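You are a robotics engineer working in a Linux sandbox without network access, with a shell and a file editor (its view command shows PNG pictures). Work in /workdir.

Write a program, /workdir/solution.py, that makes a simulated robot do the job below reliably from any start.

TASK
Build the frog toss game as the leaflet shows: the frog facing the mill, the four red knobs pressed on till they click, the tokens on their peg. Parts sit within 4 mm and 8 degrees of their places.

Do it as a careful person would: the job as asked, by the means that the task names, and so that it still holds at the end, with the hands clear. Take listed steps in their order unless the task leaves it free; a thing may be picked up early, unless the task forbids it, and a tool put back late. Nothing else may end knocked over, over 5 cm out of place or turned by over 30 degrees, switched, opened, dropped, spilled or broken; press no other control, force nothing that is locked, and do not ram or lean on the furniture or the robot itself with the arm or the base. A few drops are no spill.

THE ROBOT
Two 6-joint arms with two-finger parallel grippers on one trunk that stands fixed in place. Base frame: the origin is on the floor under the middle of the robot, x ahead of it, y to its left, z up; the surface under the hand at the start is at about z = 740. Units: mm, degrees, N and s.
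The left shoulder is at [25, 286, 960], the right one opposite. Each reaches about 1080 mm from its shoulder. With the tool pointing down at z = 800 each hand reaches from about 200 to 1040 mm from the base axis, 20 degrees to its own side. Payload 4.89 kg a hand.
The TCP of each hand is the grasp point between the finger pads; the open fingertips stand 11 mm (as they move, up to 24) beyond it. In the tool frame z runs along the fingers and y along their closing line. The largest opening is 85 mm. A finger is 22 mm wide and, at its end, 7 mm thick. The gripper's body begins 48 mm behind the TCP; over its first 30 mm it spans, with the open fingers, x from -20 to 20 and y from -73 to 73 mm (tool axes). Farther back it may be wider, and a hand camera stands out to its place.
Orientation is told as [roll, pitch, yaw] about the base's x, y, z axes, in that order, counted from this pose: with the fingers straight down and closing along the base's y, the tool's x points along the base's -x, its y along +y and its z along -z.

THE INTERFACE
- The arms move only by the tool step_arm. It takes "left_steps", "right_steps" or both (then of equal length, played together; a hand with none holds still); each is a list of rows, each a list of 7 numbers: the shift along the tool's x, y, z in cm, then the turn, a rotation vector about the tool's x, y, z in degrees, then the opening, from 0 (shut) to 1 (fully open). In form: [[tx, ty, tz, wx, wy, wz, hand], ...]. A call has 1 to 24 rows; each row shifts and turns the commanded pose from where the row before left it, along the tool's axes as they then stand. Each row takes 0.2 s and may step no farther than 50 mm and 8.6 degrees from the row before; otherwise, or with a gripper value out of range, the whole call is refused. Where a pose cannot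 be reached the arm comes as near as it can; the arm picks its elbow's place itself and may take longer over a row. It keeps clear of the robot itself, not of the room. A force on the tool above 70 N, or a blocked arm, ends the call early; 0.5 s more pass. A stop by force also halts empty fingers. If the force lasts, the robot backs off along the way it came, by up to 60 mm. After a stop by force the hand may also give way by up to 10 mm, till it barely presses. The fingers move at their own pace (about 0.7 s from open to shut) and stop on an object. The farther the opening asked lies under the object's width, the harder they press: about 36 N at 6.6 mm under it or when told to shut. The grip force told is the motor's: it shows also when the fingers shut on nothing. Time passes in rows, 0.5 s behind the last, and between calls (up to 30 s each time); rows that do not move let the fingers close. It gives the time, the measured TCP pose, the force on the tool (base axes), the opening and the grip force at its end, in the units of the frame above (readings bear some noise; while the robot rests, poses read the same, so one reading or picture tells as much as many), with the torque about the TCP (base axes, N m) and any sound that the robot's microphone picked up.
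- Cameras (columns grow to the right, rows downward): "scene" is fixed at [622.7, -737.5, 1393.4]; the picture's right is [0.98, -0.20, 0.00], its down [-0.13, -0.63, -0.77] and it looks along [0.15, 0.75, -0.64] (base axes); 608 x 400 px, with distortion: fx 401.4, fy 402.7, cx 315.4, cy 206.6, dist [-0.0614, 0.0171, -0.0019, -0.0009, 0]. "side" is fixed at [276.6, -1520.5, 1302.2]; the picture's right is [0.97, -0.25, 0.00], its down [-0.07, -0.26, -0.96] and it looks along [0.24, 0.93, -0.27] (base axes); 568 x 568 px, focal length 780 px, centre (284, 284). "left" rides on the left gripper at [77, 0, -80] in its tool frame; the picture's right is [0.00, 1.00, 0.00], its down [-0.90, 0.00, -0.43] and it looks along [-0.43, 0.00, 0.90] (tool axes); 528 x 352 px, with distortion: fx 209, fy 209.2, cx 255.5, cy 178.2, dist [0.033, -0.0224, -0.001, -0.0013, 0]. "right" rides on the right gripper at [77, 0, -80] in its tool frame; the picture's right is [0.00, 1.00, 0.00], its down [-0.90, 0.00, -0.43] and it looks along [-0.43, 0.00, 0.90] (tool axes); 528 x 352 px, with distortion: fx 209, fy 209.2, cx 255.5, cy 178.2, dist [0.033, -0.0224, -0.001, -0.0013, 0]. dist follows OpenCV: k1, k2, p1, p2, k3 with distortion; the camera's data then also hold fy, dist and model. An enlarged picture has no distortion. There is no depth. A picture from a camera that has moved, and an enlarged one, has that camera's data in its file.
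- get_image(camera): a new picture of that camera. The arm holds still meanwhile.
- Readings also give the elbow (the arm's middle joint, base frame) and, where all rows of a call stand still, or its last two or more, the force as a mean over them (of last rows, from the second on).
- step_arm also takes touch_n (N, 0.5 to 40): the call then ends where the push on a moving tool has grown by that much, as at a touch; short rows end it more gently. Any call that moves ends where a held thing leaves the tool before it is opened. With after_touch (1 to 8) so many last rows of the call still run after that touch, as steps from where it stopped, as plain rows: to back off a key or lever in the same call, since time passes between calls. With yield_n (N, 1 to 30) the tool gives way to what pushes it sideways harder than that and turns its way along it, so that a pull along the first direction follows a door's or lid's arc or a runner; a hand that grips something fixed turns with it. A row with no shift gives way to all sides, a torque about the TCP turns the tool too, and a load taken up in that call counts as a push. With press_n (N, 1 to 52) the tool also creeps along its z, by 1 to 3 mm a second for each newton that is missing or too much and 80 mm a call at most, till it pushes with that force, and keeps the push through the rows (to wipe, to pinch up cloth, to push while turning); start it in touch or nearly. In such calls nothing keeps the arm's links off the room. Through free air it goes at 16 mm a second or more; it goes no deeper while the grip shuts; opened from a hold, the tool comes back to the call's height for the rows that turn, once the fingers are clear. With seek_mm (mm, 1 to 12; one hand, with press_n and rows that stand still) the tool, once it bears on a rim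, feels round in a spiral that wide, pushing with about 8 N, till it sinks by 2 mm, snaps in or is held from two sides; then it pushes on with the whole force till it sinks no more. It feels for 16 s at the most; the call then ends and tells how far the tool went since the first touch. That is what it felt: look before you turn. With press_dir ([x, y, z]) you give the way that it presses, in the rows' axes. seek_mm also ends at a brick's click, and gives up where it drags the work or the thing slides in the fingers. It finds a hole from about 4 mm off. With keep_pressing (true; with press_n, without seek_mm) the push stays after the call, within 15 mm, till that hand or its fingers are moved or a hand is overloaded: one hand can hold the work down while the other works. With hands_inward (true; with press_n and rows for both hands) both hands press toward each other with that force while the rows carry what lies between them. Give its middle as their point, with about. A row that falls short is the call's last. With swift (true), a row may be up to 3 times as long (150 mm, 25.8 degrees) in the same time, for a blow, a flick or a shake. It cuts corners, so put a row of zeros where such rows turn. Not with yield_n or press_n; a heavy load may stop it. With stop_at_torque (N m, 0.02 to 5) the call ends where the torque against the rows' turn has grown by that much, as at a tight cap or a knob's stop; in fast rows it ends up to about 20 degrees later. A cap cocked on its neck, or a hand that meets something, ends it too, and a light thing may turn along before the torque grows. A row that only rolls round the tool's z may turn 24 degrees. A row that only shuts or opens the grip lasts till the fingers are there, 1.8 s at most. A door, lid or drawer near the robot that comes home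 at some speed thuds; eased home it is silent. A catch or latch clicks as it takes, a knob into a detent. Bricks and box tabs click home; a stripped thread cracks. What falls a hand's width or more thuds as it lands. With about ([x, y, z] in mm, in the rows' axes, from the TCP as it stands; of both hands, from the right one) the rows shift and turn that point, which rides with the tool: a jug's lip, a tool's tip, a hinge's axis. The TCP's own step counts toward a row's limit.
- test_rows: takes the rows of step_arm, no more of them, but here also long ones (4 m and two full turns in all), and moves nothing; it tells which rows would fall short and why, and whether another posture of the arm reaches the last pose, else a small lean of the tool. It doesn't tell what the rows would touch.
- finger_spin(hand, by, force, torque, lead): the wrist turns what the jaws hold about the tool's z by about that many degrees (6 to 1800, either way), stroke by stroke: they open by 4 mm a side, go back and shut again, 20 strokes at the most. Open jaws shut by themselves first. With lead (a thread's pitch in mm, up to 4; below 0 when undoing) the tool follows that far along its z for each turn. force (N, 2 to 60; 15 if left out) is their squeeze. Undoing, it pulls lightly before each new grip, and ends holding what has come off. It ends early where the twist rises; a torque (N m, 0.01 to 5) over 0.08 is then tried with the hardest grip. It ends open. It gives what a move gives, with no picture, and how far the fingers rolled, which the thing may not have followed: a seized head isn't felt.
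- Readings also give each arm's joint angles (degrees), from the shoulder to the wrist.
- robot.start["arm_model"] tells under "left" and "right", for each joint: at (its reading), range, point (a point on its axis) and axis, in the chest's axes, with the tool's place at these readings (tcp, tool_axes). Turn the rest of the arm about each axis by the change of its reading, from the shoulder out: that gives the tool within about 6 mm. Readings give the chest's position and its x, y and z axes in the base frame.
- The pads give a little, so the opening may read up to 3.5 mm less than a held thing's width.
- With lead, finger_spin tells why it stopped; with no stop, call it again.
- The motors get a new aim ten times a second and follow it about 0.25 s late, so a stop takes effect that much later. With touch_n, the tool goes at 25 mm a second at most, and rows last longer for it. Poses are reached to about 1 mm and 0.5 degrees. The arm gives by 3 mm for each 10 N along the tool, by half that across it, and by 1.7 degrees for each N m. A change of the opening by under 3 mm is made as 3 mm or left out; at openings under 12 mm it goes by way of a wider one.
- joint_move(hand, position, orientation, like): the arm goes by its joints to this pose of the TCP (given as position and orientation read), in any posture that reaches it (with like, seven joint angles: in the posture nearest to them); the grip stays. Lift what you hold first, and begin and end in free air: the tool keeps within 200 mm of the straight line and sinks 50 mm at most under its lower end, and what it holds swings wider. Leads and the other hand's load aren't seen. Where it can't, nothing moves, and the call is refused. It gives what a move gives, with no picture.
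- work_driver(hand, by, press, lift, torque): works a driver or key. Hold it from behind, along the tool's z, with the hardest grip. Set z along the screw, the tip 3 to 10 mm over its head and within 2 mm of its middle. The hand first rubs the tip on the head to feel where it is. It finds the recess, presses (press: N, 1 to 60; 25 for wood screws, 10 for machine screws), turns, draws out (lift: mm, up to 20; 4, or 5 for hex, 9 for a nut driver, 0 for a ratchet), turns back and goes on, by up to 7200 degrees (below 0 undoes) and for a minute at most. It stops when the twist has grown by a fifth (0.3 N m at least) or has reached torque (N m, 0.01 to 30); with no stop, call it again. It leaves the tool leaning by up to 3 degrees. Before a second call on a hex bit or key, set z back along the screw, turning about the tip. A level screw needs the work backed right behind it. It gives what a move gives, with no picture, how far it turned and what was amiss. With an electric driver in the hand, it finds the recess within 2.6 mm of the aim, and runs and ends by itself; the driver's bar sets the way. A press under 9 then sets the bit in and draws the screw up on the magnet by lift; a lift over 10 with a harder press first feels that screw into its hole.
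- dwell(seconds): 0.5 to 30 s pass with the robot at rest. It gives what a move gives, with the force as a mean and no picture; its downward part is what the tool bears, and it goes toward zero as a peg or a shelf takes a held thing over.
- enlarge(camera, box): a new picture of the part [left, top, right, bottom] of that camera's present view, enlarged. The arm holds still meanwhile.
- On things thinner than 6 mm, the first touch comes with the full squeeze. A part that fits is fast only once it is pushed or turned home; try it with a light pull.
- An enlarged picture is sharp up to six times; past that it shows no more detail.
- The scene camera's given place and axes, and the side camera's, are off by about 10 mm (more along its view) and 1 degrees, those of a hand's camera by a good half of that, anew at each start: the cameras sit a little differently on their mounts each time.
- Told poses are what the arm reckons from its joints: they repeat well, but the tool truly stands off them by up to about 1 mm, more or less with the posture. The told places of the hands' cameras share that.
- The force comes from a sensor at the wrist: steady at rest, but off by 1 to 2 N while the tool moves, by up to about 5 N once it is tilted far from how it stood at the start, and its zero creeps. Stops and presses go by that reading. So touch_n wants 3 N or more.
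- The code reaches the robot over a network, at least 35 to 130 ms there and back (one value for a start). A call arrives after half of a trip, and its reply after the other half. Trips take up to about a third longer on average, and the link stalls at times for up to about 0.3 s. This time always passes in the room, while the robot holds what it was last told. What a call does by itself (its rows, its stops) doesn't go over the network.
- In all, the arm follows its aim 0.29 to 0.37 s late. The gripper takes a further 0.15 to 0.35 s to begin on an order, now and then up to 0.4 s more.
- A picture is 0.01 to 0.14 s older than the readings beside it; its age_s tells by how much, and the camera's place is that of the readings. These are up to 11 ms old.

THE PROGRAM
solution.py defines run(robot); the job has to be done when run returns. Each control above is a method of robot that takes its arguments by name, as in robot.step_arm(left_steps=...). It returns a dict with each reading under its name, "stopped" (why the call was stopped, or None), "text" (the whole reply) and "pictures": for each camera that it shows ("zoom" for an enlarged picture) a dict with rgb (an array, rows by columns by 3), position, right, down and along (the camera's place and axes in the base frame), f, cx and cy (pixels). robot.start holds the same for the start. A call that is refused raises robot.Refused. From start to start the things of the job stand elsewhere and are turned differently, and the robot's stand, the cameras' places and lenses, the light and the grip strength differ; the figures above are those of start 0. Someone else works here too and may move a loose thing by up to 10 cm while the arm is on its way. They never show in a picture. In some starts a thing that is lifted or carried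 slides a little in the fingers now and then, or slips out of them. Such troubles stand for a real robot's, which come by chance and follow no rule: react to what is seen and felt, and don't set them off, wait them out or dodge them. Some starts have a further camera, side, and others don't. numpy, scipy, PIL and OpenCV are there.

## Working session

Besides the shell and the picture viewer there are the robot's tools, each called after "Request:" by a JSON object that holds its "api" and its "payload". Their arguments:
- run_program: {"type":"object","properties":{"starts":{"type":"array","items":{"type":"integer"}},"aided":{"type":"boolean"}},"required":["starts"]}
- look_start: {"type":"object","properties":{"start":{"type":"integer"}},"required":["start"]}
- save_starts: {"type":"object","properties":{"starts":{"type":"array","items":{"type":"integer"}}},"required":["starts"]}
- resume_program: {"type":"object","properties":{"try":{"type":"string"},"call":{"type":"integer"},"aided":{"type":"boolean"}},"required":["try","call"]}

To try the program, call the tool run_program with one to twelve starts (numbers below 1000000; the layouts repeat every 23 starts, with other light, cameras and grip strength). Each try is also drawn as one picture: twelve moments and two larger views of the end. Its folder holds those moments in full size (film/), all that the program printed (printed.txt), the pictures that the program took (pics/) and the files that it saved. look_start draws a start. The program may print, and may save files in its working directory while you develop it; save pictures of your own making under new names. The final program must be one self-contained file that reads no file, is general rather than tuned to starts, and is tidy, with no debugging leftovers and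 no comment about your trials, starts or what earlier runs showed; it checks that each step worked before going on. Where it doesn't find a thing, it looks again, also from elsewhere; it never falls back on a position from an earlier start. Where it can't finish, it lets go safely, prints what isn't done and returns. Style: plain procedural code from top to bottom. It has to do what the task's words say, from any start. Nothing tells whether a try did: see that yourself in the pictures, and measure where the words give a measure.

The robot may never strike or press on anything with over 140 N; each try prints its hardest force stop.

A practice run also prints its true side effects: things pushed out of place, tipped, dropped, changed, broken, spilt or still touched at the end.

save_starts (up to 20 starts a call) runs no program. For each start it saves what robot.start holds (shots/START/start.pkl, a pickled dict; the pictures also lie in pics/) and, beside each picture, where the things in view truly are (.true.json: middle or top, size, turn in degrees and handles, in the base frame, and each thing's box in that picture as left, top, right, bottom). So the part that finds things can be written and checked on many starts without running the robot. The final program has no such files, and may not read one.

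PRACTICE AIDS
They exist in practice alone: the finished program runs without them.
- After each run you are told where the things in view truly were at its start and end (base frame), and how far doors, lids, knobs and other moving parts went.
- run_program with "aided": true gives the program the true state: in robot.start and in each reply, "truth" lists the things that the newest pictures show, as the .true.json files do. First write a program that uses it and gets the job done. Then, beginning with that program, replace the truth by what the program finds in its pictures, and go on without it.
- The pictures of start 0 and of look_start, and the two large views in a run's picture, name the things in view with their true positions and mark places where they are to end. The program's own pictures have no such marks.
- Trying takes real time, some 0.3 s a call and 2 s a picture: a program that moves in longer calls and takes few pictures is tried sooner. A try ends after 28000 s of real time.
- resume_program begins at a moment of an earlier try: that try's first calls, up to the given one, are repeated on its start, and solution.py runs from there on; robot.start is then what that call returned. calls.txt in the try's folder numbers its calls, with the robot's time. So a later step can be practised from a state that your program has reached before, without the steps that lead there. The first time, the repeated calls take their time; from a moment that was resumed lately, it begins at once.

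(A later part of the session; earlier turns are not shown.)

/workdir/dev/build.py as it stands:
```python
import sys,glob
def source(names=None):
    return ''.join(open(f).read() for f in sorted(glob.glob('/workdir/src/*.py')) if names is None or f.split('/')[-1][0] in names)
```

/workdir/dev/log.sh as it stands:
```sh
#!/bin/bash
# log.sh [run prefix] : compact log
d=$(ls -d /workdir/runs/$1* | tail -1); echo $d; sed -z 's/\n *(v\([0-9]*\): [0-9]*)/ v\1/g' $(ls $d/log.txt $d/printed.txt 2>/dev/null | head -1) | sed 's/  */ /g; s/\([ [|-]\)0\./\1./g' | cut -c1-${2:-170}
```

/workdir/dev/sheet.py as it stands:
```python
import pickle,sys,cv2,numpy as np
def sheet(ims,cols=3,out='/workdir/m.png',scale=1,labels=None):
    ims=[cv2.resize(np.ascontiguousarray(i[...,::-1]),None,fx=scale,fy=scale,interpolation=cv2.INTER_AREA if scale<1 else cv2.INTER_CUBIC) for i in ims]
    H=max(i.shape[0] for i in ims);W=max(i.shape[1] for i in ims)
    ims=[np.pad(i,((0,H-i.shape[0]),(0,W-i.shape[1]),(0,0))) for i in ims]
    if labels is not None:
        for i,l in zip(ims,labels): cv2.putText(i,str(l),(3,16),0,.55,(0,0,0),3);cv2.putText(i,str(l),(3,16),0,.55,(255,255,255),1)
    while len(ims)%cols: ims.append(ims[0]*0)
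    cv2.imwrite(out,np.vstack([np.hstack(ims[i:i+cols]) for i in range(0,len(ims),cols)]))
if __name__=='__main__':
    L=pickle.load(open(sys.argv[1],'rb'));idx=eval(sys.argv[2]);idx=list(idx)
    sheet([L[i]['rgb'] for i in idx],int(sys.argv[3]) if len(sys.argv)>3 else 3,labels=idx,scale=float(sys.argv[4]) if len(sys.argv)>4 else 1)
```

```bash
cd /workdir; dev/log.sh 022_start71 200 | grep -v "^--- call\|look \[\|entry\|foot \[" | head -120
```

```text
/workdir/runs/022_start71
 72 borne frog .47
 72 stock cabinet[796. 177. 776.] t0 m1.00 deck[750. 481. 763.] t0 m1.00 tray[ 805. -155. 758.] t0 m1.00 back board[ 935. -155. 790.] t0 m1.00 token[673. -80. 769.] t3 m1.00 token[ 673. -155. 769.] t2
 72 PLAN knob right aside to [ 803. -153. 765.] t88 cost 15.8 width 25 tilts 5 8 [ 664. -306. 750.]
 108 hover knob right found .87 [ .31 .05 .10 |-.53 -1.08 .23] open 44.0 v2
 114 shut gap 25.1 of 25.0 [-.41 .14 -.61 | .04 .05 -.06] [.1, -.5, .3]
 124 put down [ .07 -.85 .77 | .15 .02 -.02]
 128 PLAN long divider left seat cost 1.4 width 6 tilts 0 0 [953. 435. 767.]
 136 hover long divider left found .95 [-.37 2.81 1.01 | .19 .13 -.06] open 30.0 v3
 142 shut gap 5.9 of 6.0 [-.33 .78 .01 | .09 .05 -.04] [-.2, .1, .2]
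 181 SET long divider .93 [-.31 .24 .80 | .09 .02 .04] [.5 .8] v8
 181 PLAN short divider left seat cost 1.7 width 6 tilts 0 0 [909. 430. 767.]
 192 hover short divider left found .97 [ .15 .82 .96 |-1.65 -.15 -.10] open 30.0 v9
 198 shut gap 5.9 of 6.0 [ .36 -.30 -.16 | .08 .19 -.18] [.1, .3, .0]
 241 SET short divider .65 [ .01 -.45 .99 | .02 .54 -.04] [.5 1. ] v14
 241 PLAN deck left seat cost 2.3 width 44 tilts 0 0 [750. 481. 763.]
 257 hover deck left found .84 [ .18 .74 .31 | .04 -.03 -.01] open 68.0 v15
 264 shut gap 44.0 of 44.0 [-.50 .23 -.16 |-.02 -.16 .07] [-.1, -.1, -.2]
 337 seek [-.76 -2.88 -26.30 |-.46 -1.69 1.60] the left tool went since the first touch: [-.8, -2.4, -25.8] / stopped in row 3 (left hand): it sank and bears again, or is held from two sides; the 
 344 SET deck .85 [ .23 -.64 -.17 | .05 -.01 -.06] [ .8 -.1] v24
 344 PLAN knob left seat cost 1.5 width 19 tilts 1 0 [611. 27. 753.]
 362 hover knob left found .91 [ .16 .26 .27 | .45 -.32 1.34] open 42.6 v25
 368 shut gap 18.3 of 18.6 [ .55 -.05 -.56 | .00 .05 -.12] [.0, -.1, -.3]
 404 seek [ .10 .57 -10.32 |-.23 -.19 -.08] the left tool went since the first touch: [-.1, .6, -9.1] / stopped in row 3 (left hand): it sank and bears again, or is held from two sides; the co
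 410 SET knob .94 [-.16 -.56 1.70 | .08 .56 -.55] [.6 1.7] v30
 416 knob touch left [ .00 .10 2.03 | .00 .10 -.10]
 SOUND 435 heard: snap
 418 pressed 20 1 [ .60 .00 .53 |-.00 -.10 -.10]
 420 PLAN knob right seat cost 6.4 width 19 tilts 42 45 [ 736. -356. 749.]
 432 hover knob right found .90 [-1.55 .05 .09 | .78 -1.47 .92] open 42.6 v31
 438 shut gap 18.9 of 18.6 [ .52 -.65 .37 | .08 -.16 .21] [1.9, -.4, -.4]
 475 SET knob .77 [ .20 -.65 .16 |-.96 .57 .07] [.9 .2] v35
 490 knob touch left [ .72 -1.03 1.83 |-.14 -.14 .10]
 SOUND 481 heard: snap
 492 pressed 20 1 [ .72 -1.03 .43 |-.14 -.42 .10]
 493 PLAN knob right seat cost 7.1 width 19 tilts 44 45 [ 805. -165. 765.]
 503 hover knob right found .90 [-4.08 -.91 .27 |-1.11 -.19 .65] open 42.6 v36
 509 shut gap 18.9 of 18.6 [ .56 .12 .28 | .22 .05 -.08] [2.8, -2.4, 2.1]
 544 SET knob .89 [-.09 -.40 1.61 |-.16 .07 -.42] [.4 1.6] v40
 556 knob touch left [ .72 -.30 2.85 |-.09 .29 -.12]
 SOUND 528 heard: snap
 557 pressed 20 1 [ .52 -.30 1.15 |-.13 -.22 -.11]
 559 PLAN knob right aside to [630. 30. 740.] t0 cost 12.6 width 19 tilts 42 45 [ 901. -218. 766.]
 598 hover knob right found .86 [-.28 .30 .04 | .33 -1.15 .85] open 42.6 v41
 604 shut gap 18.3 of 18.6 [ .31 -.24 .82 |-.23 -.32 -.07] [1.4, -1.7, 2.6]
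 617 put down [-.06 .13 1.33 |-.09 -.08 -.07]
 620 PLAN knob left seat cost 1.5 width 19 tilts 0 0 [630. 30. 752.]
 632 hover knob left found .91 [-.09 .21 .39 | .76 -1.30 .48] open 42.6 v42
 638 shut gap 18.3 of 18.6 [ .02 .05 -.00 | .07 .28 .12] [.2, -.2, -.6]
 689 seek [-1.74 1.06 -9.45 | .11 -.92 -.60] the left tool went since the first touch: [-2.1, .4, .1] / stopped in row 3 (left hand): it sank and bears again, or is held from two sides; the com
 695 SET knob .90 [ .80 -.51 1.66 | .50 .20 .37] [.9 1.7] v47
 700 knob touch left [ .30 -.37 1.69 | .10 .20 .10]
 SOUND 595 heard: snap
 702 pressed 20 1 [ .90 -.37 .29 | .20 -.10 .10]
 704 PLAN frog left seat cost 1.6 width 31 tilts 0 0 [847. 12. 767.]
 719 hover frog left found .65 [ .18 .13 .82 | .22 .49 -.50] open 54.8 v48
 725 shut gap 30.7 of 30.8 [-.21 .06 -.05 |-.01 -.09 .11] [-.2, -.3, -.3]
 726 lost at [841.1 6.1 841. ] stopped in row 4 (left hand): the held thing left the tool; the commanded pose is now the measured one .0 since taken 1 s
 726 TROUBLE the frog has slipped out of the fingers
 770 stock frog[872. 36. 760.] t148 m1.01 missing [] v49
 770 PLAN frog left aside to [639. 15. 777.] t139 cost 17.2 width 41 tilts 2 11 [872. 36. 760.]
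 796 hover frog left found .68 [ .20 .10 -1.32 | .04 -.45 -.68] open 52.6 v50
 803 shut gap 40.9 of 40.6 [ .19 .54 1.09 |-.07 .05 .07] [.5, .3, -.3]
 814 put down [-.31 .03 1.55 |-.11 .05 -.28]
 817 PLAN frog left aside to [643. 7. 755.] t74 cost 11.7 width 41 tilts 34 31 [629. 31. 758.]
 834 hover frog left found .52 [-2.47 3.36 -.66 | 1.18 -.79 2.97] open 55.6 v51
 850 hover frog left found .48 [-2.55 3.17 -.90 |-.33 -1.03 4.21] open 55.6 v52
 857 shut gap 40.9 of 40.6 [ .14 .05 -.22 |-.01 -.06 .00] [.4, -.6, .1]
 867 put down [ .36 -.90 -.76 |-.01 .19 .00]
 870 PLAN frog left seat cost 4.2 width 31 tilts 44 30 [630. 30. 764.]
 874 hover frog left found .64 [-.05 -.40 -.16 | 2.72 -.64 -.09] open 54.8 v53
 880 shut gap 30.7 of 30.8 [-.06 .70 .16 | .01 -.19 -.00] [.5, -.1, .1]
 913 SET frog .61 [ .37 -.23 .66 | .38 -.00 -.24] [.4 .7] v58
 913 PLAN back board right seat cost 2.2 width 8 tilts 15 15 [ 935. -155. 790.]
 921 hover back board right found .97 [-.15 -.18 .21 |-.47 .25 .10] open 32.0 v59
 927 shut gap 8.1 of 8.0 [ .38 -.26 .29 |-.04 -.22 -.06] [.6, -1.1, .3]
 962 SET back board .97 [-.30 -.22 -.13 | .11 -.06 .05] [ .3 -.1] v64
 962 PLAN post right seat cost 1.8 width 16 tilts 14 15 [ 867. -324. 762.]
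 972 hover post right found .93 [-1.19 .81 -.12 | .97 1.30 .43] open 35.0 v65
 978 shut gap 16.1 of 16.0 [ .19 -.28 .26 | .16 .07 .09] [.2, -1.7, .9]
 1020 SET post .71 [-.23 .09 .31 | .32 .47 -.62] [.5 .4] v69
 1020 PLAN post right aside to [630. 30. 740.] t0 cost 11.4 width 16 tilts 45 45 [1068. -105. 762.]
 1036 hover post right found .92 [-.07 .90 -.21 | .41 .06 -.35] open 35.0 v70
 1042 shut gap 16.1 of 16.0 [-.12 .46 -.61 |-.21 -.14 -.05] [2.3, -1.3, -.4]
 1052 put down [-.01 -.43 .52 | .00 -.00 .00]
 1056 PLAN post left seat cost 1.3 width 12 tilts 0 0 [630. 30. 762.]
 1064 hover post left found .93 [-1.22 -.05 -.24 | .50 .03 -.10] open 36.0 v71
 1070 shut gap 12.1 of 12.0 [ .12 -.02 .04 | .10 -.23 .10] [-.4, .8, -.5]
 1168 seek [ .08 .52 -9.52 | 1.07 -.35 -1.12] the left tool went since the first touch: [-.2, -.6, -5.7]
 1175 SET post .78 [-.25 -.12 -.17 |-.88 .21 1.53] [ .7 -.1] v83
 1175 PLAN mill right seat cost 2.9 width 27 tilts 6 30 [ 812. -310. 761.]
 1184 hover mill right found .96 [ .10 -.73 .05 |-.13 .65 .18] open 51.2 v84
 1190 shut gap 27.6 of 27.2 [-.34 .93 -.28 | .19 -.16 -.06] [.1, -.3, -.4]
 1191 lost at [ 811.7 -312.2 832. ] stopped in row 4 (right hand): the held thing left the tool; the commanded pose is now the measured one .0 since taken 1 s
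 1191 TROUBLE the mill has slipped out of the fingers
 1232 stock mill[ 792. -317. 757.] t90 m1.27 missing [] v85
 1232 PLAN mill right seat cost 3.1 width 27 tilts 6 15 [ 792. -317. 757.]
 1241 hover mill right found .79 [ .07 -.22 -.29 | .56 -.20 -.03] open 51.2 v86
 1247 shut gap 27.3 of 27.2 [-.38 -.05 .94 |-.01 .16 -.09] [.0, -.4, -.1]
 1284 SET mill .62 [-.32 .67 .62 |-15.19 -.06 -.06] [.8 .7] v90
 1284 PLAN bridge right across to [667. -17. 836.] t60 cost 7.3 width 58 tilts 30 60 [967. -7. 747.]
 1299 hover bridge right found .94 [ .51 -.15 -.13 | .10 -.31 .27] open 82.0 v91
 1306 shut gap 58.0 of 58.0 [ .53 .03 .22 |-.09 .10 .27] [2.1, -1.5, -.6]
 1324 shut gap 13.9 of 14.0 [-.33 -.53 -.23 | .03 -.17 -.10] [.5, .1, -.2]
 1362 SET bridge .95 [ .08 -.21 -.16 | .07 .20 -.15] [ .2 -.1] v96
 1362 PLAN bridge left aside to [730. 400. 740.] t0 cost 7.1 width 58 tilts 15 15 [735. 22. 768.]
 1377 hover bridge left found .93 [ .56 .11 .07 | .18 -.12 -.01] open 82.0 v97
 1384 shut gap 58.0 of 58.0 [ .62 .28 -1.02 | .08 .04 .18] [.0, .4, -.5]
 1399 put down [ .30 1.15 .14 | .18 -.12 .05]
 1402 PLAN bridge left seat cost 1.3 width 14 tilts 0 0 [730. 400. 768.]
 1406 hover bridge left found .93 [-.13 .40 .58 | .70 -1.15 -.18] open 38.0 v98
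 1412 shut gap 13.9 of 14.0 [-.07 .14 .13 | .17 .03 .09] [-.7, .7, .1]
 1445 SET bridge .94 [-.40 -.30 -.05 |-.00 -.01 -.06] [ .5 -. ] v102
 1445 PLAN token left seat cost 2.0 width 32 tilts 2 0 [ 673. -155. 769.]
 1463 hover token left found .87 [ .08 .11 .12 | .72 1.01 -.13] open 56.0 v103
 1469 shut gap 31.9 of 32.0 [ .35 .20 -.42 |-.12 .19 -.05] [-.3, .8, -.3]
 1507 SET token .82 [ .36 .52 -.22 |-.31 -1.55 -.07] [ .7 -.2] v107
 1507 PLAN token left seat cost 3.2 width 32 tilts 3 0 [673. -80. 769.]
 1526 hover token left found .90 [ .29 -.11 -.08 | .87 .88 -.44] open 56.0 v108
 1532 shut gap 30.7 of 32.0 [ .44 .24 -.17 |-.29 -.01 -.16] [-.2, 1.0, -.2]
```

View /workdir/runs/022_start71/film.png

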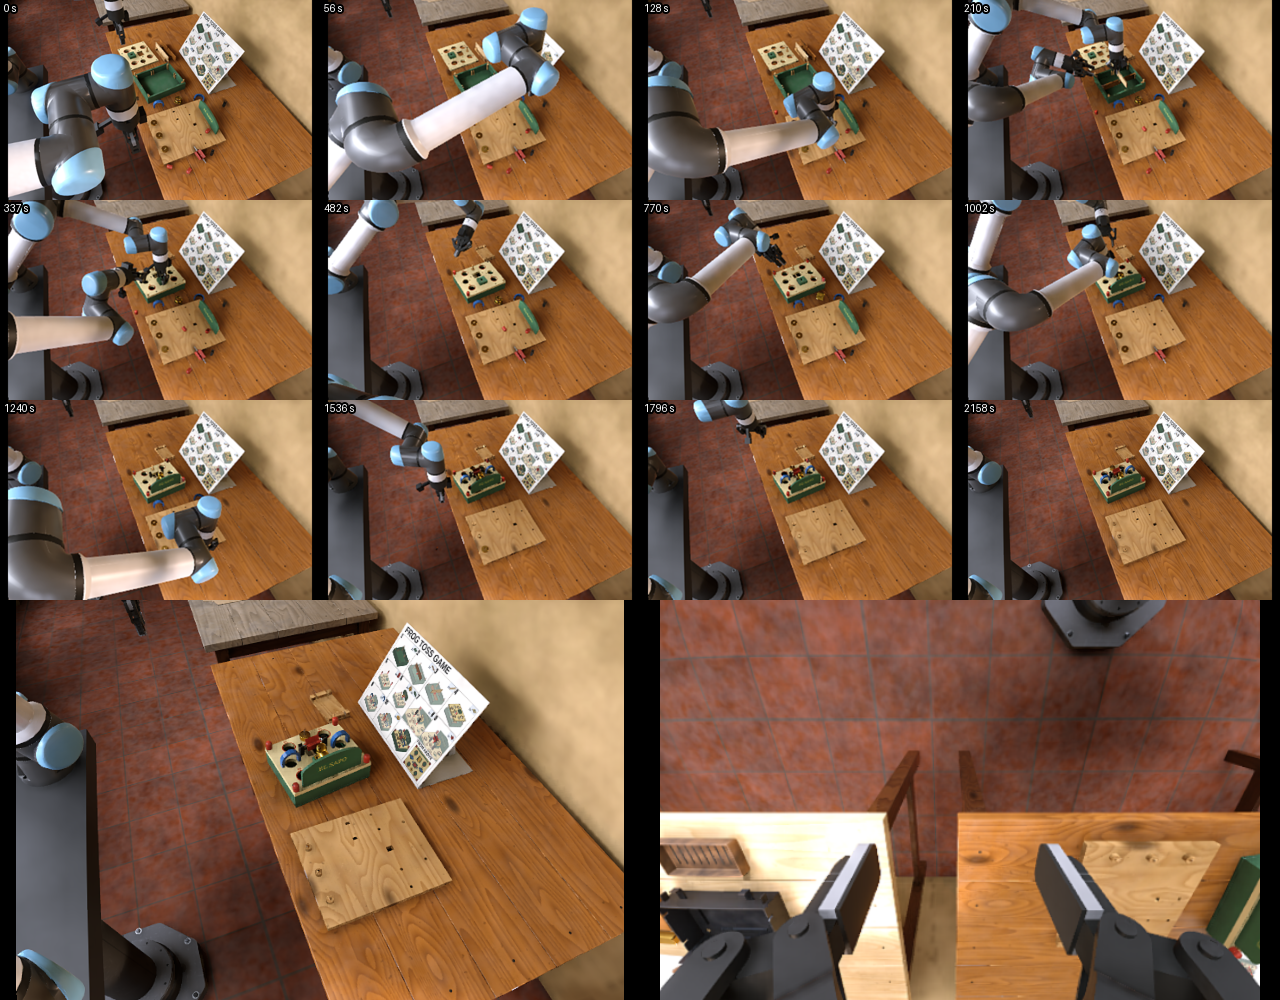

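```bash
cd /workdir; dev/log.sh 022_start71 240 | grep -v "^--- call\|look \[\|entry\|foot \[" | tail -n +120 | head -40; echo; dev/log.sh 022_start72 200 | grep -v "^--- call\|entry\|foot \[" | grep -B7 -A4 TROUBLE | head -90
```

```text
 1532 shut gap 30.7 of 32.0 [ .44 .24 -.17 |-.29 -.01 -.16] [-.2, 1.0, -.2]
 SOUND 1169 heard: thud
 1536 lost at [557.2 38.7 874.9] stopped in row 6 (left hand): the held thing left the tool; the commanded pose is now the measured one .0 since taken 4 s
 1536 TROUBLE the token has slipped out of the fingers
 SOUND 1170 heard: thud
 1577 stock missing ['token'] v109
 1577 PLAN token left seat cost 3.5 width 32 tilts 12 15 [ 673. -230. 769.]
 1590 hover token left found .93 [ .41 -.14 .09 | .06 -.69 1.72] open 56.0 v110
 1596 shut gap 31.3 of 32.0 [ .08 .02 .09 | .14 -.07 -.04] [.7, 1.3, -.4]
 1638 SET token .66 [ .40 -.09 -.22 | .96 -4.41 -.19] [ .7 -.2] v114
 1704 borne mill .44
 1704 stock missing ['token'] v115
 1782 borne frog .48
 1782 borne mill .49
 1782 stock missing ['token'] v116
 1852 borne frog .48
 1852 stock missing ['token'] v117
 1892 borne frog .44
 1892 borne mill .44
 1892 stock missing ['token'] v118
 1962 borne mill .50
 1962 stock missing ['token'] v119
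 2027 borne mill .43
 2027 stock missing ['token'] v120
 2108 borne mill .48
 2108 stock missing ['token'] v121
 2149 borne frog .46
 2149 borne mill .42
 2149 stock missing ['token'] v122

 405 SET knob .94 [ .56 -.24 1.75 | 1.16 .39 .33] [.5 1.8] v37
 410 knob touch left [ .26 .43 2.08 | .07 .07 .10]
 SOUND 473 heard: snap
 412 pressed 20 1 [ .56 .13 .68 | .07 -.21 .10]
 413 PLAN knob right seat cost 6.0 width 19 tilts 56 30 [ 611. -387. 766.]
 424 hover knob right found .29 [ .34 -.10 .05 | .01 -.01 -.93] open 42.6 v38
 433 hover knob right found .26 [ .03 .23 .30 | .02 .07 -1.28] open 42.6 v39
 433 TROUBLE the knob is not where it was
 469 stock knob[ 554. -460. 750.] t87 m1.50 missing [] v40
 469 PLAN knob right seat cost 6.9 width 19 tilts 42 45 [ 554. -460. 750.]
 479 hover knob right found .88 [ .36 .45 .38 | .47 -.03 .37] open 42.6 v41
 485 shut gap 18.9 of 18.6 [-.45 -.13 -.63 |-.08 .15 .04] [-.8, -.1, -.8]
--
 573 SET knob .95 [ .11 -.16 1.57 | .16 .01 .58] [.2 1.6] v50
 585 knob touch left [ .50 .22 2.06 |-.00 .00 -.30]
 SOUND 611 heard: snap
 587 pressed 20 1 [ .50 .02 .86 |-.01 -.22 -.40]
 588 PLAN frog left seat cost 2.0 width 31 tilts 14 15 [855. -2. 767.]
 596 hover frog left found .31 [-1.43 -.06 .43 |-.29 2.39 .50] open 54.8 v51
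 605 hover frog left found .33 [-1.15 -.21 .49 |-.97 3.04 -.65] open 54.8 v52
 605 TROUBLE the frog is not where it was
 644 stock frog[894. 77. 758.] t100 m0.98 missing [] v53
 644 PLAN frog left aside to [686. 362. 764.] t100 cost 18.3 width 39 tilts 6 6 [894. 77. 758.]
 662 hover frog left found .81 [ .23 -1.37 -.36 | .13 -.94 .41] open 62.6 v54
 667 shut gap 38.7 of 38.6 [ .35 -.06 -.16 | .07 -.08 .11] [.3, -.3, 1.8]
--
 845 look [.6 .88] [-.91 -.15 .16 | .02 2.56 .15] [-.09 -.10 .00 |-.00 .00 -.05] v73
 854 look [.54 .85] [ .40 .01 .10 |-.56 -2.60 .92] [-.10 -.01 .00 |-.00 .00 -.01] v74
 858 look [.59 .88] [-.05 .12 .26 | .60 1.90 .03] [-.04 .11 .00 |-.00 .00 .18] v75
 878 seek [-1.05 -.35 -9.74 | .34 -1.57 -1.74] the left tool went since the first touch: [-2.0, -.5, -5.0] / stopped in row 3 (left hand): it sank and bears again, or is held from two sides; the c
 880 look [.61 .86] [-.09 -.04 -.92 | .15 -5.36 -.99] [-.83 -.17 .00 |-.00 .00 -.07] v76
 892 look [.61 .86] [ 3.43 -.00 -1.36 |-.01 -.11 -.22] [-.36 .03 .00 | .00 -.00 -.02] v77
 896 look [.59 .87] [ 3.77 -.79 -5.74 |-.99 -13.84 -1.32] [ .33 .27 .00 | .00 -.00 .01] v78
 896 TROUBLE the post sits askew in the fingers
 911 put down [ .15 -.19 11.25 |-.00 -.08 .03]
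 914 PLAN post right seat cost 1.3 width 12 tilts 0 0 [ 705. -265. 778.]
 928 hover post right found .48 [ 2.47 2.74 .07 | .27 .90 12.52] open 36.0 v79
 942 hover post right found .41 [ 2.81 2.96 .20 | .38 -.93 8.05] open 36.0 v80
 942 TROUBLE the post is not where it was
 976 stock post[ 705. -238. 764.] t90 m1.27 missing [] v81
 976 PLAN post left seat cost 1.5 width 16 tilts 0 0 [767. -50. 762.]
 988 hover post left found .93 [-.09 -1.44 -.25 |-.66 -.07 .67] open 28.0 v82
 993 shut gap 15.9 of 16.0 [-.36 -.66 .24 |-.12 .11 -.06] [.2, -.4, .6]
```

```bash
cd /workdir; for s in 70 73; do dev/log.sh 022_start$s 150 | grep -v "^--- call\|look \[\|foot \[\|shut gap\|SOUND\|knob touch\|hover" | grep -v "entry 0 False" | cut -c1-125; done
```

```text
/workdir/runs/022_start70
 66 stock cabinet[721. 149. 776.] t0 m1.00 deck[741. 481. 763.] t0 m1.00 tray[ 799. -189. 758.] t0 m1.00 back board[ 929. -19
 66 PLAN long divider left seat cost 2.0 width 6 tilts 15 15 [970. 317. 767.]
 145 SET long divider .51 [-1.12 .27 -.04 |-.95 -.06 -.01] [1.1 .1] v7
 145 PLAN short divider left seat cost 1.7 width 6 tilts 0 0 [926. 310. 767.]
 203 SET short divider .96 [ .34 -.16 .63 | .05 -.01 .15] [.6 .7] v13
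 203 PLAN deck left seat cost 2.3 width 44 tilts 0 0 [741. 481. 763.]
 260 SET deck .87 [-.11 .01 -.06 |-.01 .05 -.16] [.5 .1] v20
 260 PLAN knob right seat cost 6.1 width 19 tilts 41 45 [ 876. -108. 766.]
 314 entry 0 True [ .06 .10 -1.82 | .09 -.24 .25] [.7, 2.2, 1.0]
 322 entry 1 True [ .01 -.38 -2.26 | .06 -.20 .09] [.2, 2.7, 1.2]
 340 seek [-1.54 -3.09 -10.14 |-.80 -2.96 -3.19] the right tool went since the first touch: [-2.9, -1.6, -1.2]
 346 SET knob .84 [-.18 -.19 1.64 | .26 .23 .31] [.3 1.6] v26
 362 pressed 20 1 [-.53 -.85 .04 | .20 -.35 -.30]
 363 PLAN knob right seat cost 6.4 width 19 tilts 43 45 [699. -65. 765.]
 409 entry 0 True [ .40 -.02 -1.37 | .09 -.05 -.26] [.7, 3.0, 2.9]
 423 entry 1 True [ .01 -.22 -1.81 |-.10 -.14 -.20] [.3, 2.3, 2.1]
 441 seek [-1.60 -1.29 -10.65 | .36 -.88 -1.76] the right tool went since the first touch: [-2.1, -.9, -1.1]
 447 SET knob .93 [ .01 .22 1.65 |-.55 .17 .09] [.1 1.6] v32
 459 pressed 20 1 [ .44 .83 .18 | .02 -.32 .10]
 461 PLAN knob right seat cost 6.8 width 19 tilts 58 30 [ 607. -337. 749.]
 501 SET knob .91 [ .23 -.32 1.67 |-.35 .08 1.01] [.5 1.7] v37
 514 pressed 20 1 [ .57 -.10 .17 | .08 -.29 .00]
 516 PLAN knob right aside to [ 746. -122. 765.] t88 cost 14.1 width 25 tilts 7 8 [ 785. -118. 765.]
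 570 put down [-.70 .29 -.08 |-.17 .13 -.05]
 573 PLAN knob right seat cost 6.6 width 19 tilts 58 30 [ 735. -117. 765.]
 621 SET knob .91 [-.31 -.31 1.65 |-.33 -.06 .74] [.5 1.7] v43
 636 pressed 20 1 [ .50 -.35 -.07 |-.03 -.10 -.10]
 637 PLAN frog left seat cost 2.0 width 31 tilts 15 15 [891. 46. 767.]
 670 SET frog .71 [ .30 -.23 .52 | .70 .14 -.69] [.4 .7] v48
 670 PLAN back board right seat cost 1.8 width 8 tilts 15 15 [ 929. -191. 790.]
 719 SET back board .97 [ .29 -.05 -.03 | .09 .03 -.18] [.3 . ] v54
 719 PLAN post right seat cost 1.3 width 16 tilts 1 0 [ 829. -368. 762.]
 770 SET post .73 [ .39 .20 -.16 |-.13 -.72 -.25] [ .7 -.1] v59
 770 PLAN post left seat cost 1.8 width 16 tilts 16 15 [941. 162. 762.]
 820 SET post .82 [-.18 -.09 .23 |-.15 .46 .65] [.4 .3] v64
 820 PLAN mill right seat cost 1.9 width 27 tilts 0 0 [ 874. -247. 770.]
 862 SET mill .74 [ .52 .27 .70 |-14.43 -.09 -.17] [.6 .8] v69
 862 PLAN bridge right seat cost 1.3 width 14 tilts 0 0 [ 771. -390. 768.]
 908 SET bridge .97 [-.26 -.29 .04 |-.06 .06 -.20] [.5 .1] v74
 908 PLAN bridge left seat cost 3.4 width 14 tilts 30 30 [1003. 37. 768.]
 951 entry 0 True [ .58 -.23 -.30 |-.14 -.10 .03] [.9, .0, .7]
 960 entry 1 False [ .17 .54 -4.91 |-.01 -.11 -.02] [.4, -.4, .2]
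 966 SET bridge .93 [ .25 -.13 -.02 |-.13 -.11 .37] [.5 . ] v80
 966 PLAN token left seat cost 2.0 width 32 tilts 3 0 [ 668. -111. 769.]
 1017 entry 0 True [ .24 .02 -2.47 | .22 .05 .01] [-.8, .0, -.9]
 1031 entry 1 True [ .24 .11 -2.09 | .07 .25 .04] [-.8, -.4, -1.2]
 1039 seek [-1.53 .34 -30.41 |-.40 -.40 .03] the left tool went since the first touch: [-2.0, .5, -.5] / stopped in row 3 (le
 1044 SET token .68 [ .09 .82 -.15 |-.42 1.48 -1.07] [ .8 -.1] v86
 1044 PLAN token left seat cost 3.2 width 32 tilts 3 0 [ 667. -186. 769.]
 1099 SET token .74 [ .08 -.05 -.24 |-.39 1.13 -1.83] [ .1 -.2] v91
 1099 PLAN token left seat cost 3.5 width 32 tilts 12 15 [ 665. -261. 769.]
 1156 SET token .77 [-.46 -.23 -.67 |-.40 -.56 -.45] [ .5 -.7] v96
 1207 borne mill .42
 1207 stock missing [] v97
/workdir/runs/022_start73
 65 borne frog .49
 65 stock cabinet[668. 140. 776.] t0 m1.00 deck[643. 410. 763.] t0 m1.00 tray[ 705. -155. 758.] t0 m1.00 back board[ 835. -15
 65 PLAN long divider left seat cost 1.3 width 6 tilts 0 0 [866. 389. 767.]
 135 entry 0 True [-.09 -.01 -4.26 | .16 -.27 .31] [.7, -1.0, .3]
 154 entry 1 False [-.34 -.12 -4.82 |-.22 -.24 -.15] [.4, -.2, .2]
 166 SET long divider .93 [ 1.07 .17 .72 |-.41 .03 .03] [1.1 .8] v9
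 166 PLAN short divider left seat cost 1.7 width 6 tilts 0 0 [822. 390. 767.]
 227 entry 1 False [-.15 -.02 -4.87 |-.15 -.22 -.04] [1.2, -.8, .5]
 238 SET short divider .85 [-.30 .17 -.00 |-.01 -.37 -.08] [.4 . ] v19
 238 PLAN deck left seat cost 2.3 width 44 tilts 0 0 [643. 410. 763.]
 283 entry 0 True [-.12 -.70 -1.31 | .08 .11 -.13] [.7, -.2, -1.6]
 300 entry 1 True [ .12 -.77 -.23 |-.02 -.13 .16] [.7, .0, -2.4]
 319 seek [-2.08 2.04 -25.18 | .27 -.35 .07] the left tool went since the first touch: [-2.6, 2.2, -3.2]
 324 SET deck .84 [ .30 .03 .34 |-.12 -.14 .10] [.6 .8] v28
 324 PLAN knob right seat cost 1.7 width 19 tilts 2 0 [ 891. -117. 753.]
 374 SET knob .95 [-.36 .21 1.67 | .45 .62 -1.11] [.6 1.7] v33
 381 pressed 20 1 [-.04 .79 -.22 |-.00 -.00 .00]
 382 PLAN knob right seat cost 1.9 width 19 tilts 0 0 [ 578. -302. 753.]
 423 SET knob .95 [-.61 .25 1.66 | 1.08 1.01 -.02] [1. 1.7] v38
 429 pressed 20 1 [-.68 .14 .37 | .16 -.32 .00]
 431 PLAN knob right seat cost 6.3 width 19 tilts 58 30 [ 722. -174. 765.]
 475 entry 0 True [ .13 -.43 -1.95 |-.14 -.23 -.06] [-1.1, -.8, .4]
 486 entry 1 True [ .14 -.22 -1.74 |-.11 -.12 .25] [-.9, -.8, 1.7]
 494 seek [-.81 -.64 -11.96 | .27 -.80 -.96] the right tool went since the first touch: [-1.6, -.4, -2.4] / heard: snap / sto
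 499 SET knob .93 [-.45 .60 .41 | .09 .31 -.01] [.8 .4] v44
 499 PLAN knob right seat cost 7.0 width 19 tilts 42 45 [ 755. -270. 766.]
 536 entry 0 True [ .11 -.26 -1.82 | .05 -.32 -.17] [-.2, -1.1, -.4]
 554 entry 1 False [ .27 -.15 -5.76 |-.08 .26 .04] [.2, -1.0, .1]
 560 SET knob .86 [-.26 .37 1.81 | .86 -.20 -.09] [.6 1.8] v51
 576 pressed 20 1 [ .52 .07 -.05 |-.14 .04 -.30]
 578 PLAN frog right seat cost 1.6 width 31 tilts 1 0 [ 796. -370. 767.]
 623 SET frog .61 [-.27 -.38 .73 |-.03 -.23 .17] [.5 .8] v56
 623 PLAN back board right seat cost 1.3 width 8 tilts 0 0 [ 835. -155. 790.]
 661 SET back board .97 [-.11 -.28 -.24 | .12 .08 -.02] [ .3 -.1] v62
 661 PLAN post left seat cost 1.3 width 12 tilts 0 0 [903. 179. 762.]
 730 entry 1 False [ .48 -.20 -4.98 | .00 .02 -.05] [.2, .7, .5]
 756 entry 2 True [-.27 .20 -.61 | .15 .13 .20] [.8, .0, .7]
 759 seek [ .81 .15 -11.70 | .76 -.92 -.29] the left tool went since the first touch: [.2, -.2, -11.0] / stopped in row 3 (le
 781 entry 3 False [-.11 .12 -4.69 | .10 .44 -.13] [.9, -.2, 1.1]
 787 SET post .81 [-.30 -.31 -.24 |-.63 .46 -1.74] [ .9 -.2] v76
 787 PLAN post right seat cost 1.8 width 16 tilts 15 15 [908. -36. 762.]
 837 SET post .68 [-.35 .06 .27 | .13 .69 .70] [.7 .3] v81
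 837 PLAN mill right seat cost 1.5 width 27 tilts 0 0 [ 663. -335. 754.]
 884 SET mill .71 [ .19 .37 .57 |-5.13 -.05 .28] [.6 .6] v86
 884 PLAN bridge left seat cost 1.3 width 14 tilts 0 0 [ 520. -155. 768.]
 938 SET bridge .95 [ .27 .18 -.13 | .03 .15 .10] [ .3 -.1] v91
 938 PLAN bridge right seat cost 1.7 width 14 tilts 0 0 [ 946. -216. 768.]
 977 SET bridge .96 [-.34 -.06 -.18 | .08 .07 .40] [ .4 -.1] v96
 977 PLAN token left seat cost 2.0 width 32 tilts 1 0 [ 573. -155. 769.]
 1039 SET token .77 [ .49 .28 -.64 |-1.35 -2.97 1.07] [ .5 -.6] v101
 1039 PLAN token left seat cost 3.2 width 32 tilts 1 0 [573. -79. 769.]
 1099 SET token .69 [-.16 -.30 -.22 |-1.09 -3.68 .87] [ .4 -.2] v106
 1099 PLAN token left seat cost 3.2 width 32 tilts 1 0 [ 573. -230. 769.]
 1145 SET token .71 [ .60 -.43 -.41 |-.89 -1.69 .77] [ .6 -.4] v111
 1186 stock missing [] v112
```

```bash
cd /workdir; dev/log.sh 022_start72 170 | grep -v "^--- call" | awk '$1>=780 && $1<=915'; echo;  dev/log.sh 022_start71 170 | grep -v "^--- call" | awk '$1>=1056 && $1<=1176'
```

```text
 781 look [.89 .89] [ .03 -.35 -.03 | .39 -.05 .24] [ .17 -.01 .00 |-.00 -.00 -.01] v63
 783 look [.91 .89] [ .11 .37 -.05 |-.39 .08 -.24] [-.41 -.01 .00 |-.00 .00 .01] v64
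 785 look [.87 .89] [-.22 -.34 .15 | .55 -.08 .24] [ .15 .13 .00 |-.00 -.00 .01] v65
 792 entry 0 True [-.44 .38 -1.70 | .03 -.11 -.02] [-.4, .1, .5]
 795 look [.89 .89] [ .25 .21 .14 |-.54 .07 -.24] [ .14 -.22 .00 |-.00 .00 -.02] v66
 797 look [.91 .88] [-.09 .08 -.51 |-.02 -.00 -.00] [-.08 .15 .00 |-.00 .00 .01] v67
 806 entry 1 False [-.05 .06 -4.22 |-.18 .17 .02] [-.3, .4, .5]
 806 look [.92 .88] [ .11 .00 .41 |-.01 -.01 .05] [ .05 -.03 .00 |-.00 .00 -.01] v68
 809 look [.92 .87] [-.04 .04 -.24 |-.03 -.00 -.05] [-.07 .11 .00 |-.00 .00 .03] v69
 809 foot [ .5 -.1] [-.4, -.9, 6.1]
 814 SET back board .96 [-.45 -.13 -.23 | .01 .01 -.02] [ .5 -.2] v70
 814 PLAN post left seat cost 1.3 width 12 tilts 0 0 [529. 3. 762.]
 826 hover post left found .92 [ .63 .17 -.40 | .42 -.30 .48] open 36.0 v71
 831 shut gap 12.0 of 12.0 [ .41 -.08 .69 | .17 -.10 .30] [.4, .0, .6]
 842 look [.59 .83] [ 3.13 .52 -1.40 | .87 -7.03 .79] [ .00 .11 .00 |-.00 .00 .08] v72
 845 look [.6 .88] [-.91 -.15 .16 | .02 2.56 .15] [-.09 -.10 .00 |-.00 .00 -.05] v73
 852 entry 0 False [ .57 -.12 -4.87 |-.07 -.16 -.28] [.0, -1.1, .1]
 854 look [.54 .85] [ .40 .01 .10 |-.56 -2.60 .92] [-.10 -.01 .00 |-.00 .00 -.01] v74
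 854 foot [1. 5.] [.0, -.1, .6]
 858 look [.59 .88] [-.05 .12 .26 | .60 1.90 .03] [-.04 .11 .00 |-.00 .00 .18] v75
 863 entry 1 True [ .08 -.27 -4.56 | .20 -.26 -.03] [.0, -.2, .0]
 878 seek [-1.05 -.35 -9.74 | .34 -1.57 -1.74] the left tool went since the first touch: [-2.0, -.5, -5.0] / stopped in row 3 (left hand): it sank and bears again, or is 
 880 look [.61 .86] [-.09 -.04 -.92 | .15 -5.36 -.99] [-.83 -.17 .00 |-.00 .00 -.07] v76
 880 foot [2. 2.9] [-1.2, .4, 4.3]
 892 look [.61 .86] [ 3.43 -.00 -1.36 |-.01 -.11 -.22] [-.36 .03 .00 | .00 -.00 -.02] v77
 896 look [.59 .87] [ 3.77 -.79 -5.74 |-.99 -13.84 -1.32] [ .33 .27 .00 | .00 -.00 .01] v78
 896 TROUBLE the post sits askew in the fingers
 911 put down [ .15 -.19 11.25 |-.00 -.08 .03]
 914 PLAN post right seat cost 1.3 width 12 tilts 0 0 [ 705. -265. 778.]

 1056 PLAN post left seat cost 1.3 width 12 tilts 0 0 [630. 30. 762.]
 1064 hover post left found .93 [-1.22 -.05 -.24 | .50 .03 -.10] open 36.0 v71
 1070 shut gap 12.1 of 12.0 [ .12 -.02 .04 | .10 -.23 .10] [-.4, .8, -.5]
 1083 look [.59 .83] [ 2.03 .22 -1.46 | .93 -4.36 1.47] [ .09 -.27 .00 | .00 .00 -.02] v72
 1086 look [.59 .81] [-.04 -.02 .24 | .40 .31 .73] [ .12 -.15 .00 | .00 .00 .02] v73
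 1095 entry 0 False [ .32 -.04 -5.10 |-.05 .05 -.02] [.4, -.2, -1.1]
 1097 look [.63 .78] [ .40 .01 -.51 |-.31 6.08 .53] [-.01 .03 .00 | .00 .00 -.05] v74
 1097 foot [2.8 6.8] [1.0, -.2, -1.0]
 1100 look [.61 .81] [-.06 -.09 .09 | .36 -6.47 -.38] [-.12 -.06 .00 | .00 .00 .10] v75
 1102 look [.61 .81] [-.35 .10 .41 |-.09 .32 -.18] [ .01 .05 .00 | .00 .00 -.01] v76
 1109 entry 1 False [-.28 .31 -5.10 | .10 .23 -.03] [.2, -.3, -.2]
 1110 look [.66 .8 ] [ .46 -.03 -.16 |-.18 6.32 .61] [-.41 .21 .00 | .00 .00 .06] v77
 1110 foot [2.9 6.4] [.4, -.1, -.5]
 1118 look [.52 .84] [-.31 -.04 -.05 | .12 -7.16 -.71] [-.16 -.11 .00 | .00 .00 .13] v78
 1121 look [.52 .86] [-.21 .03 .18 |-.08 .04 .30] [ .15 .04 .00 | .00 .00 -.02] v79
 1135 entry 2 False [-.08 .32 -4.02 |-.17 -.00 -.00] [.6, .1, 1.9]
 1137 look [.53 .86] [ .32 .03 .07 |-.04 -.84 .35] [-.10 -.03 .00 |-.00 .00 .05] v80
 1137 foot [.3 6.9] [.9, .3, .0]
 1142 look [.55 .83] [-.32 -.07 -.21 | .20 .48 -.44] [-.15 .07 .00 | .00 .00 -.01] v81
 1150 entry 3 True [ .19 .42 -3.59 | .35 -.26 .07] [.1, .9, -.7]
 1168 seek [ .08 .52 -9.52 | 1.07 -.35 -1.12] the left tool went since the first touch: [-.2, -.6, -5.7]
 1169 look [.61 .84] [-1.68 -.05 .72 |-.40 3.03 -.51] [-.01 .56 .00 |-.00 .00 .06] v82
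 1169 foot [.4 .8] [.4, .5, -.2]
 1175 SET post .78 [-.25 -.12 -.17 |-.88 .21 1.53] [ .7 -.1] v83
 1175 PLAN mill right seat cost 2.9 width 27 tilts 6 30 [ 812. -310. 761.]
```

```bash
cd /workdir; cat dev/v.py | head -40; cat dev/common.py | head -60; OMP_NUM_THREADS=1 python dev/v.py 022_start72 72 73 74 x1.5
```

```text
"""v.py RUN n[:i,j] ... : overlays of saved looks"""
import sys,glob;sys.path.insert(0,'/workdir/dev')
from common import *
import build;exec(build.source())
def look(run,n):
    P,W,idx,label=pickle.load(open(glob.glob('/workdir/runs/%s*/v%03d.pkl'%(run,n))[0],'rb'))
    world.things=[]
    for d in W:
        t=new_thing(d['kind'],d['T']);vars(t).update(d);world.things.append(t)
    pics=[]
    for d in P:
        p=SimpleNamespace(**d);p.rgb=np.ascontiguousarray(cv2.imdecode(p.rgb,1)[...,::-1]);p.rgb=p.rgb if hasattr(p,'blurred') else cv2.GaussianBlur(p.rgb,(0,0),.7);p.masks={};pics.append(p)
    return pics,[world.things[i] for i in idx],label
def draw(p,things,sc=1.):
    im=cv2.resize(p.rgb,None,fx=sc,fy=sc,interpolation=cv2.INTER_CUBIC)
    for t,c in zip(things,[(0,255,255),(255,0,255),(0,255,0)]*9):
        for u in (project(p,outline(t,p)[0])+.5)*sc-.5: cv2.circle(im,(int(u[0]*16),int(u[1]*16)),9,c,-1,cv2.LINE_AA,4)
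    return im
def resid(p,things,sc=1.5,reach=1.5):
    im=cv2.resize(p.rgb,None,fx=sc,fy=sc,interpolation=cv2.INTER_CUBIC)
    for t in things:
        P,S=outline(t,p)
        if len(P)<5: continue
        T=edge_terms(p,P,S,crowding(p,P,S),reach);u=project(p,P);n=unit(project(p,P+S/10)-u)[:,::-1]*(1,-1)
        for a,b,c in zip(u,u+T[:,:1]*n,T[:,1]):
            A,B=[tuple((((q+.5)*sc-.5)*16).astype(int)) for q in (a,b)]
            if c>.3: cv2.line(im,A,B,(255,0,0),1,cv2.LINE_AA,4)
            cv2.circle(im,A,12,(0,255,255) if c>.3 else (255,0,255),-1,cv2.LINE_AA,4)
    return im
if __name__=='__main__':
    ims=[];L=[];sc=1.;raw=False;res=False
    for a in sys.argv[2:]:
        if a[0]=='x': sc=float(a[1:]);continue
        if a=='res': res=True;continue
        if a=='raw': raw=True;continue
        n,_,sel=a.partition(':');pics,things,label=look(sys.argv[1],int(n))
        for i in (map(int,sel.split(',')) if sel else range(len(pics))):
            if res:
                keep=[t.T for t in things]
                for r in(3,1.5): fit(things,[(np.eye(3),(3,)*6)]*len(things),[pics[i]],r)
import sys,time,pickle,glob,json; sys.path.insert(0,'/workdir/dev')
import numpy as np
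from sheet import sheet
np.set_printoptions(suppress=True,precision=2,linewidth=170)
KIND={'green game cabinet':'cabinet','long divider':'long divider','short divider':'short divider','cream game deck':'deck','green back board':'back board','brass frog':'frog','black mill post':'post','blue bridge':'bridge','red paddle mill':'mill','brass token':'token','red corner knob':'knob'}
def truth(s):
    T={}
    for f in glob.glob(f'/workdir/shots/{s%23}/pics/*.true.json'):
        for t in json.load(open(f))['things']: T[(t['name'],tuple(t['centre']))]=dict(t,kind=KIND[t['name']])
    return list(T.values())
def load(s,G):
    """survey pictures of start s, brought up to date; G = globals with the program in it"""
    import cv2
    L=pickle.load(open('/workdir/dev/S%d.pkl'%s,'rb'))
    for p in L:
        p.masks={};p.rgb=cv2.GaussianBlur(p.rgb,(0,0),.7);vars(p).pop('soft',0);o=G['OTHER'][p.hand]
        p.balls=[np.concatenate(q) for q in zip(G['arm_balls'](p.hand,p.tool,85.),G['arm_balls'](o,G['pose']((430,560,1080)*G['MIRROR'][o],np.diag([-1.,1,-1])),85.))]
    return L
def overlay(G,p,things,sc=1.5,crop=None,at=None):
    import cv2
    im=cv2.resize(p.rgb,None,fx=sc,fy=sc,interpolation=cv2.INTER_CUBIC)
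    for t in things:
        for u in (G['project'](p,G['outline'](t,p)[0])+.5)*sc-.5: cv2.circle(im,(int(u[0]*16),int(u[1]*16)),9,(0,255,255),-1,cv2.LINE_AA,4)
    if crop:
        u=((G['project'](p,G['middle_of'](things[0]) if at is None else at)+.5)*sc).astype(int);x=max(0,u[0]-crop//2);y=max(0,u[1]-crop//2);im=im[y:y+crop,x:x+crop]
    return im
```

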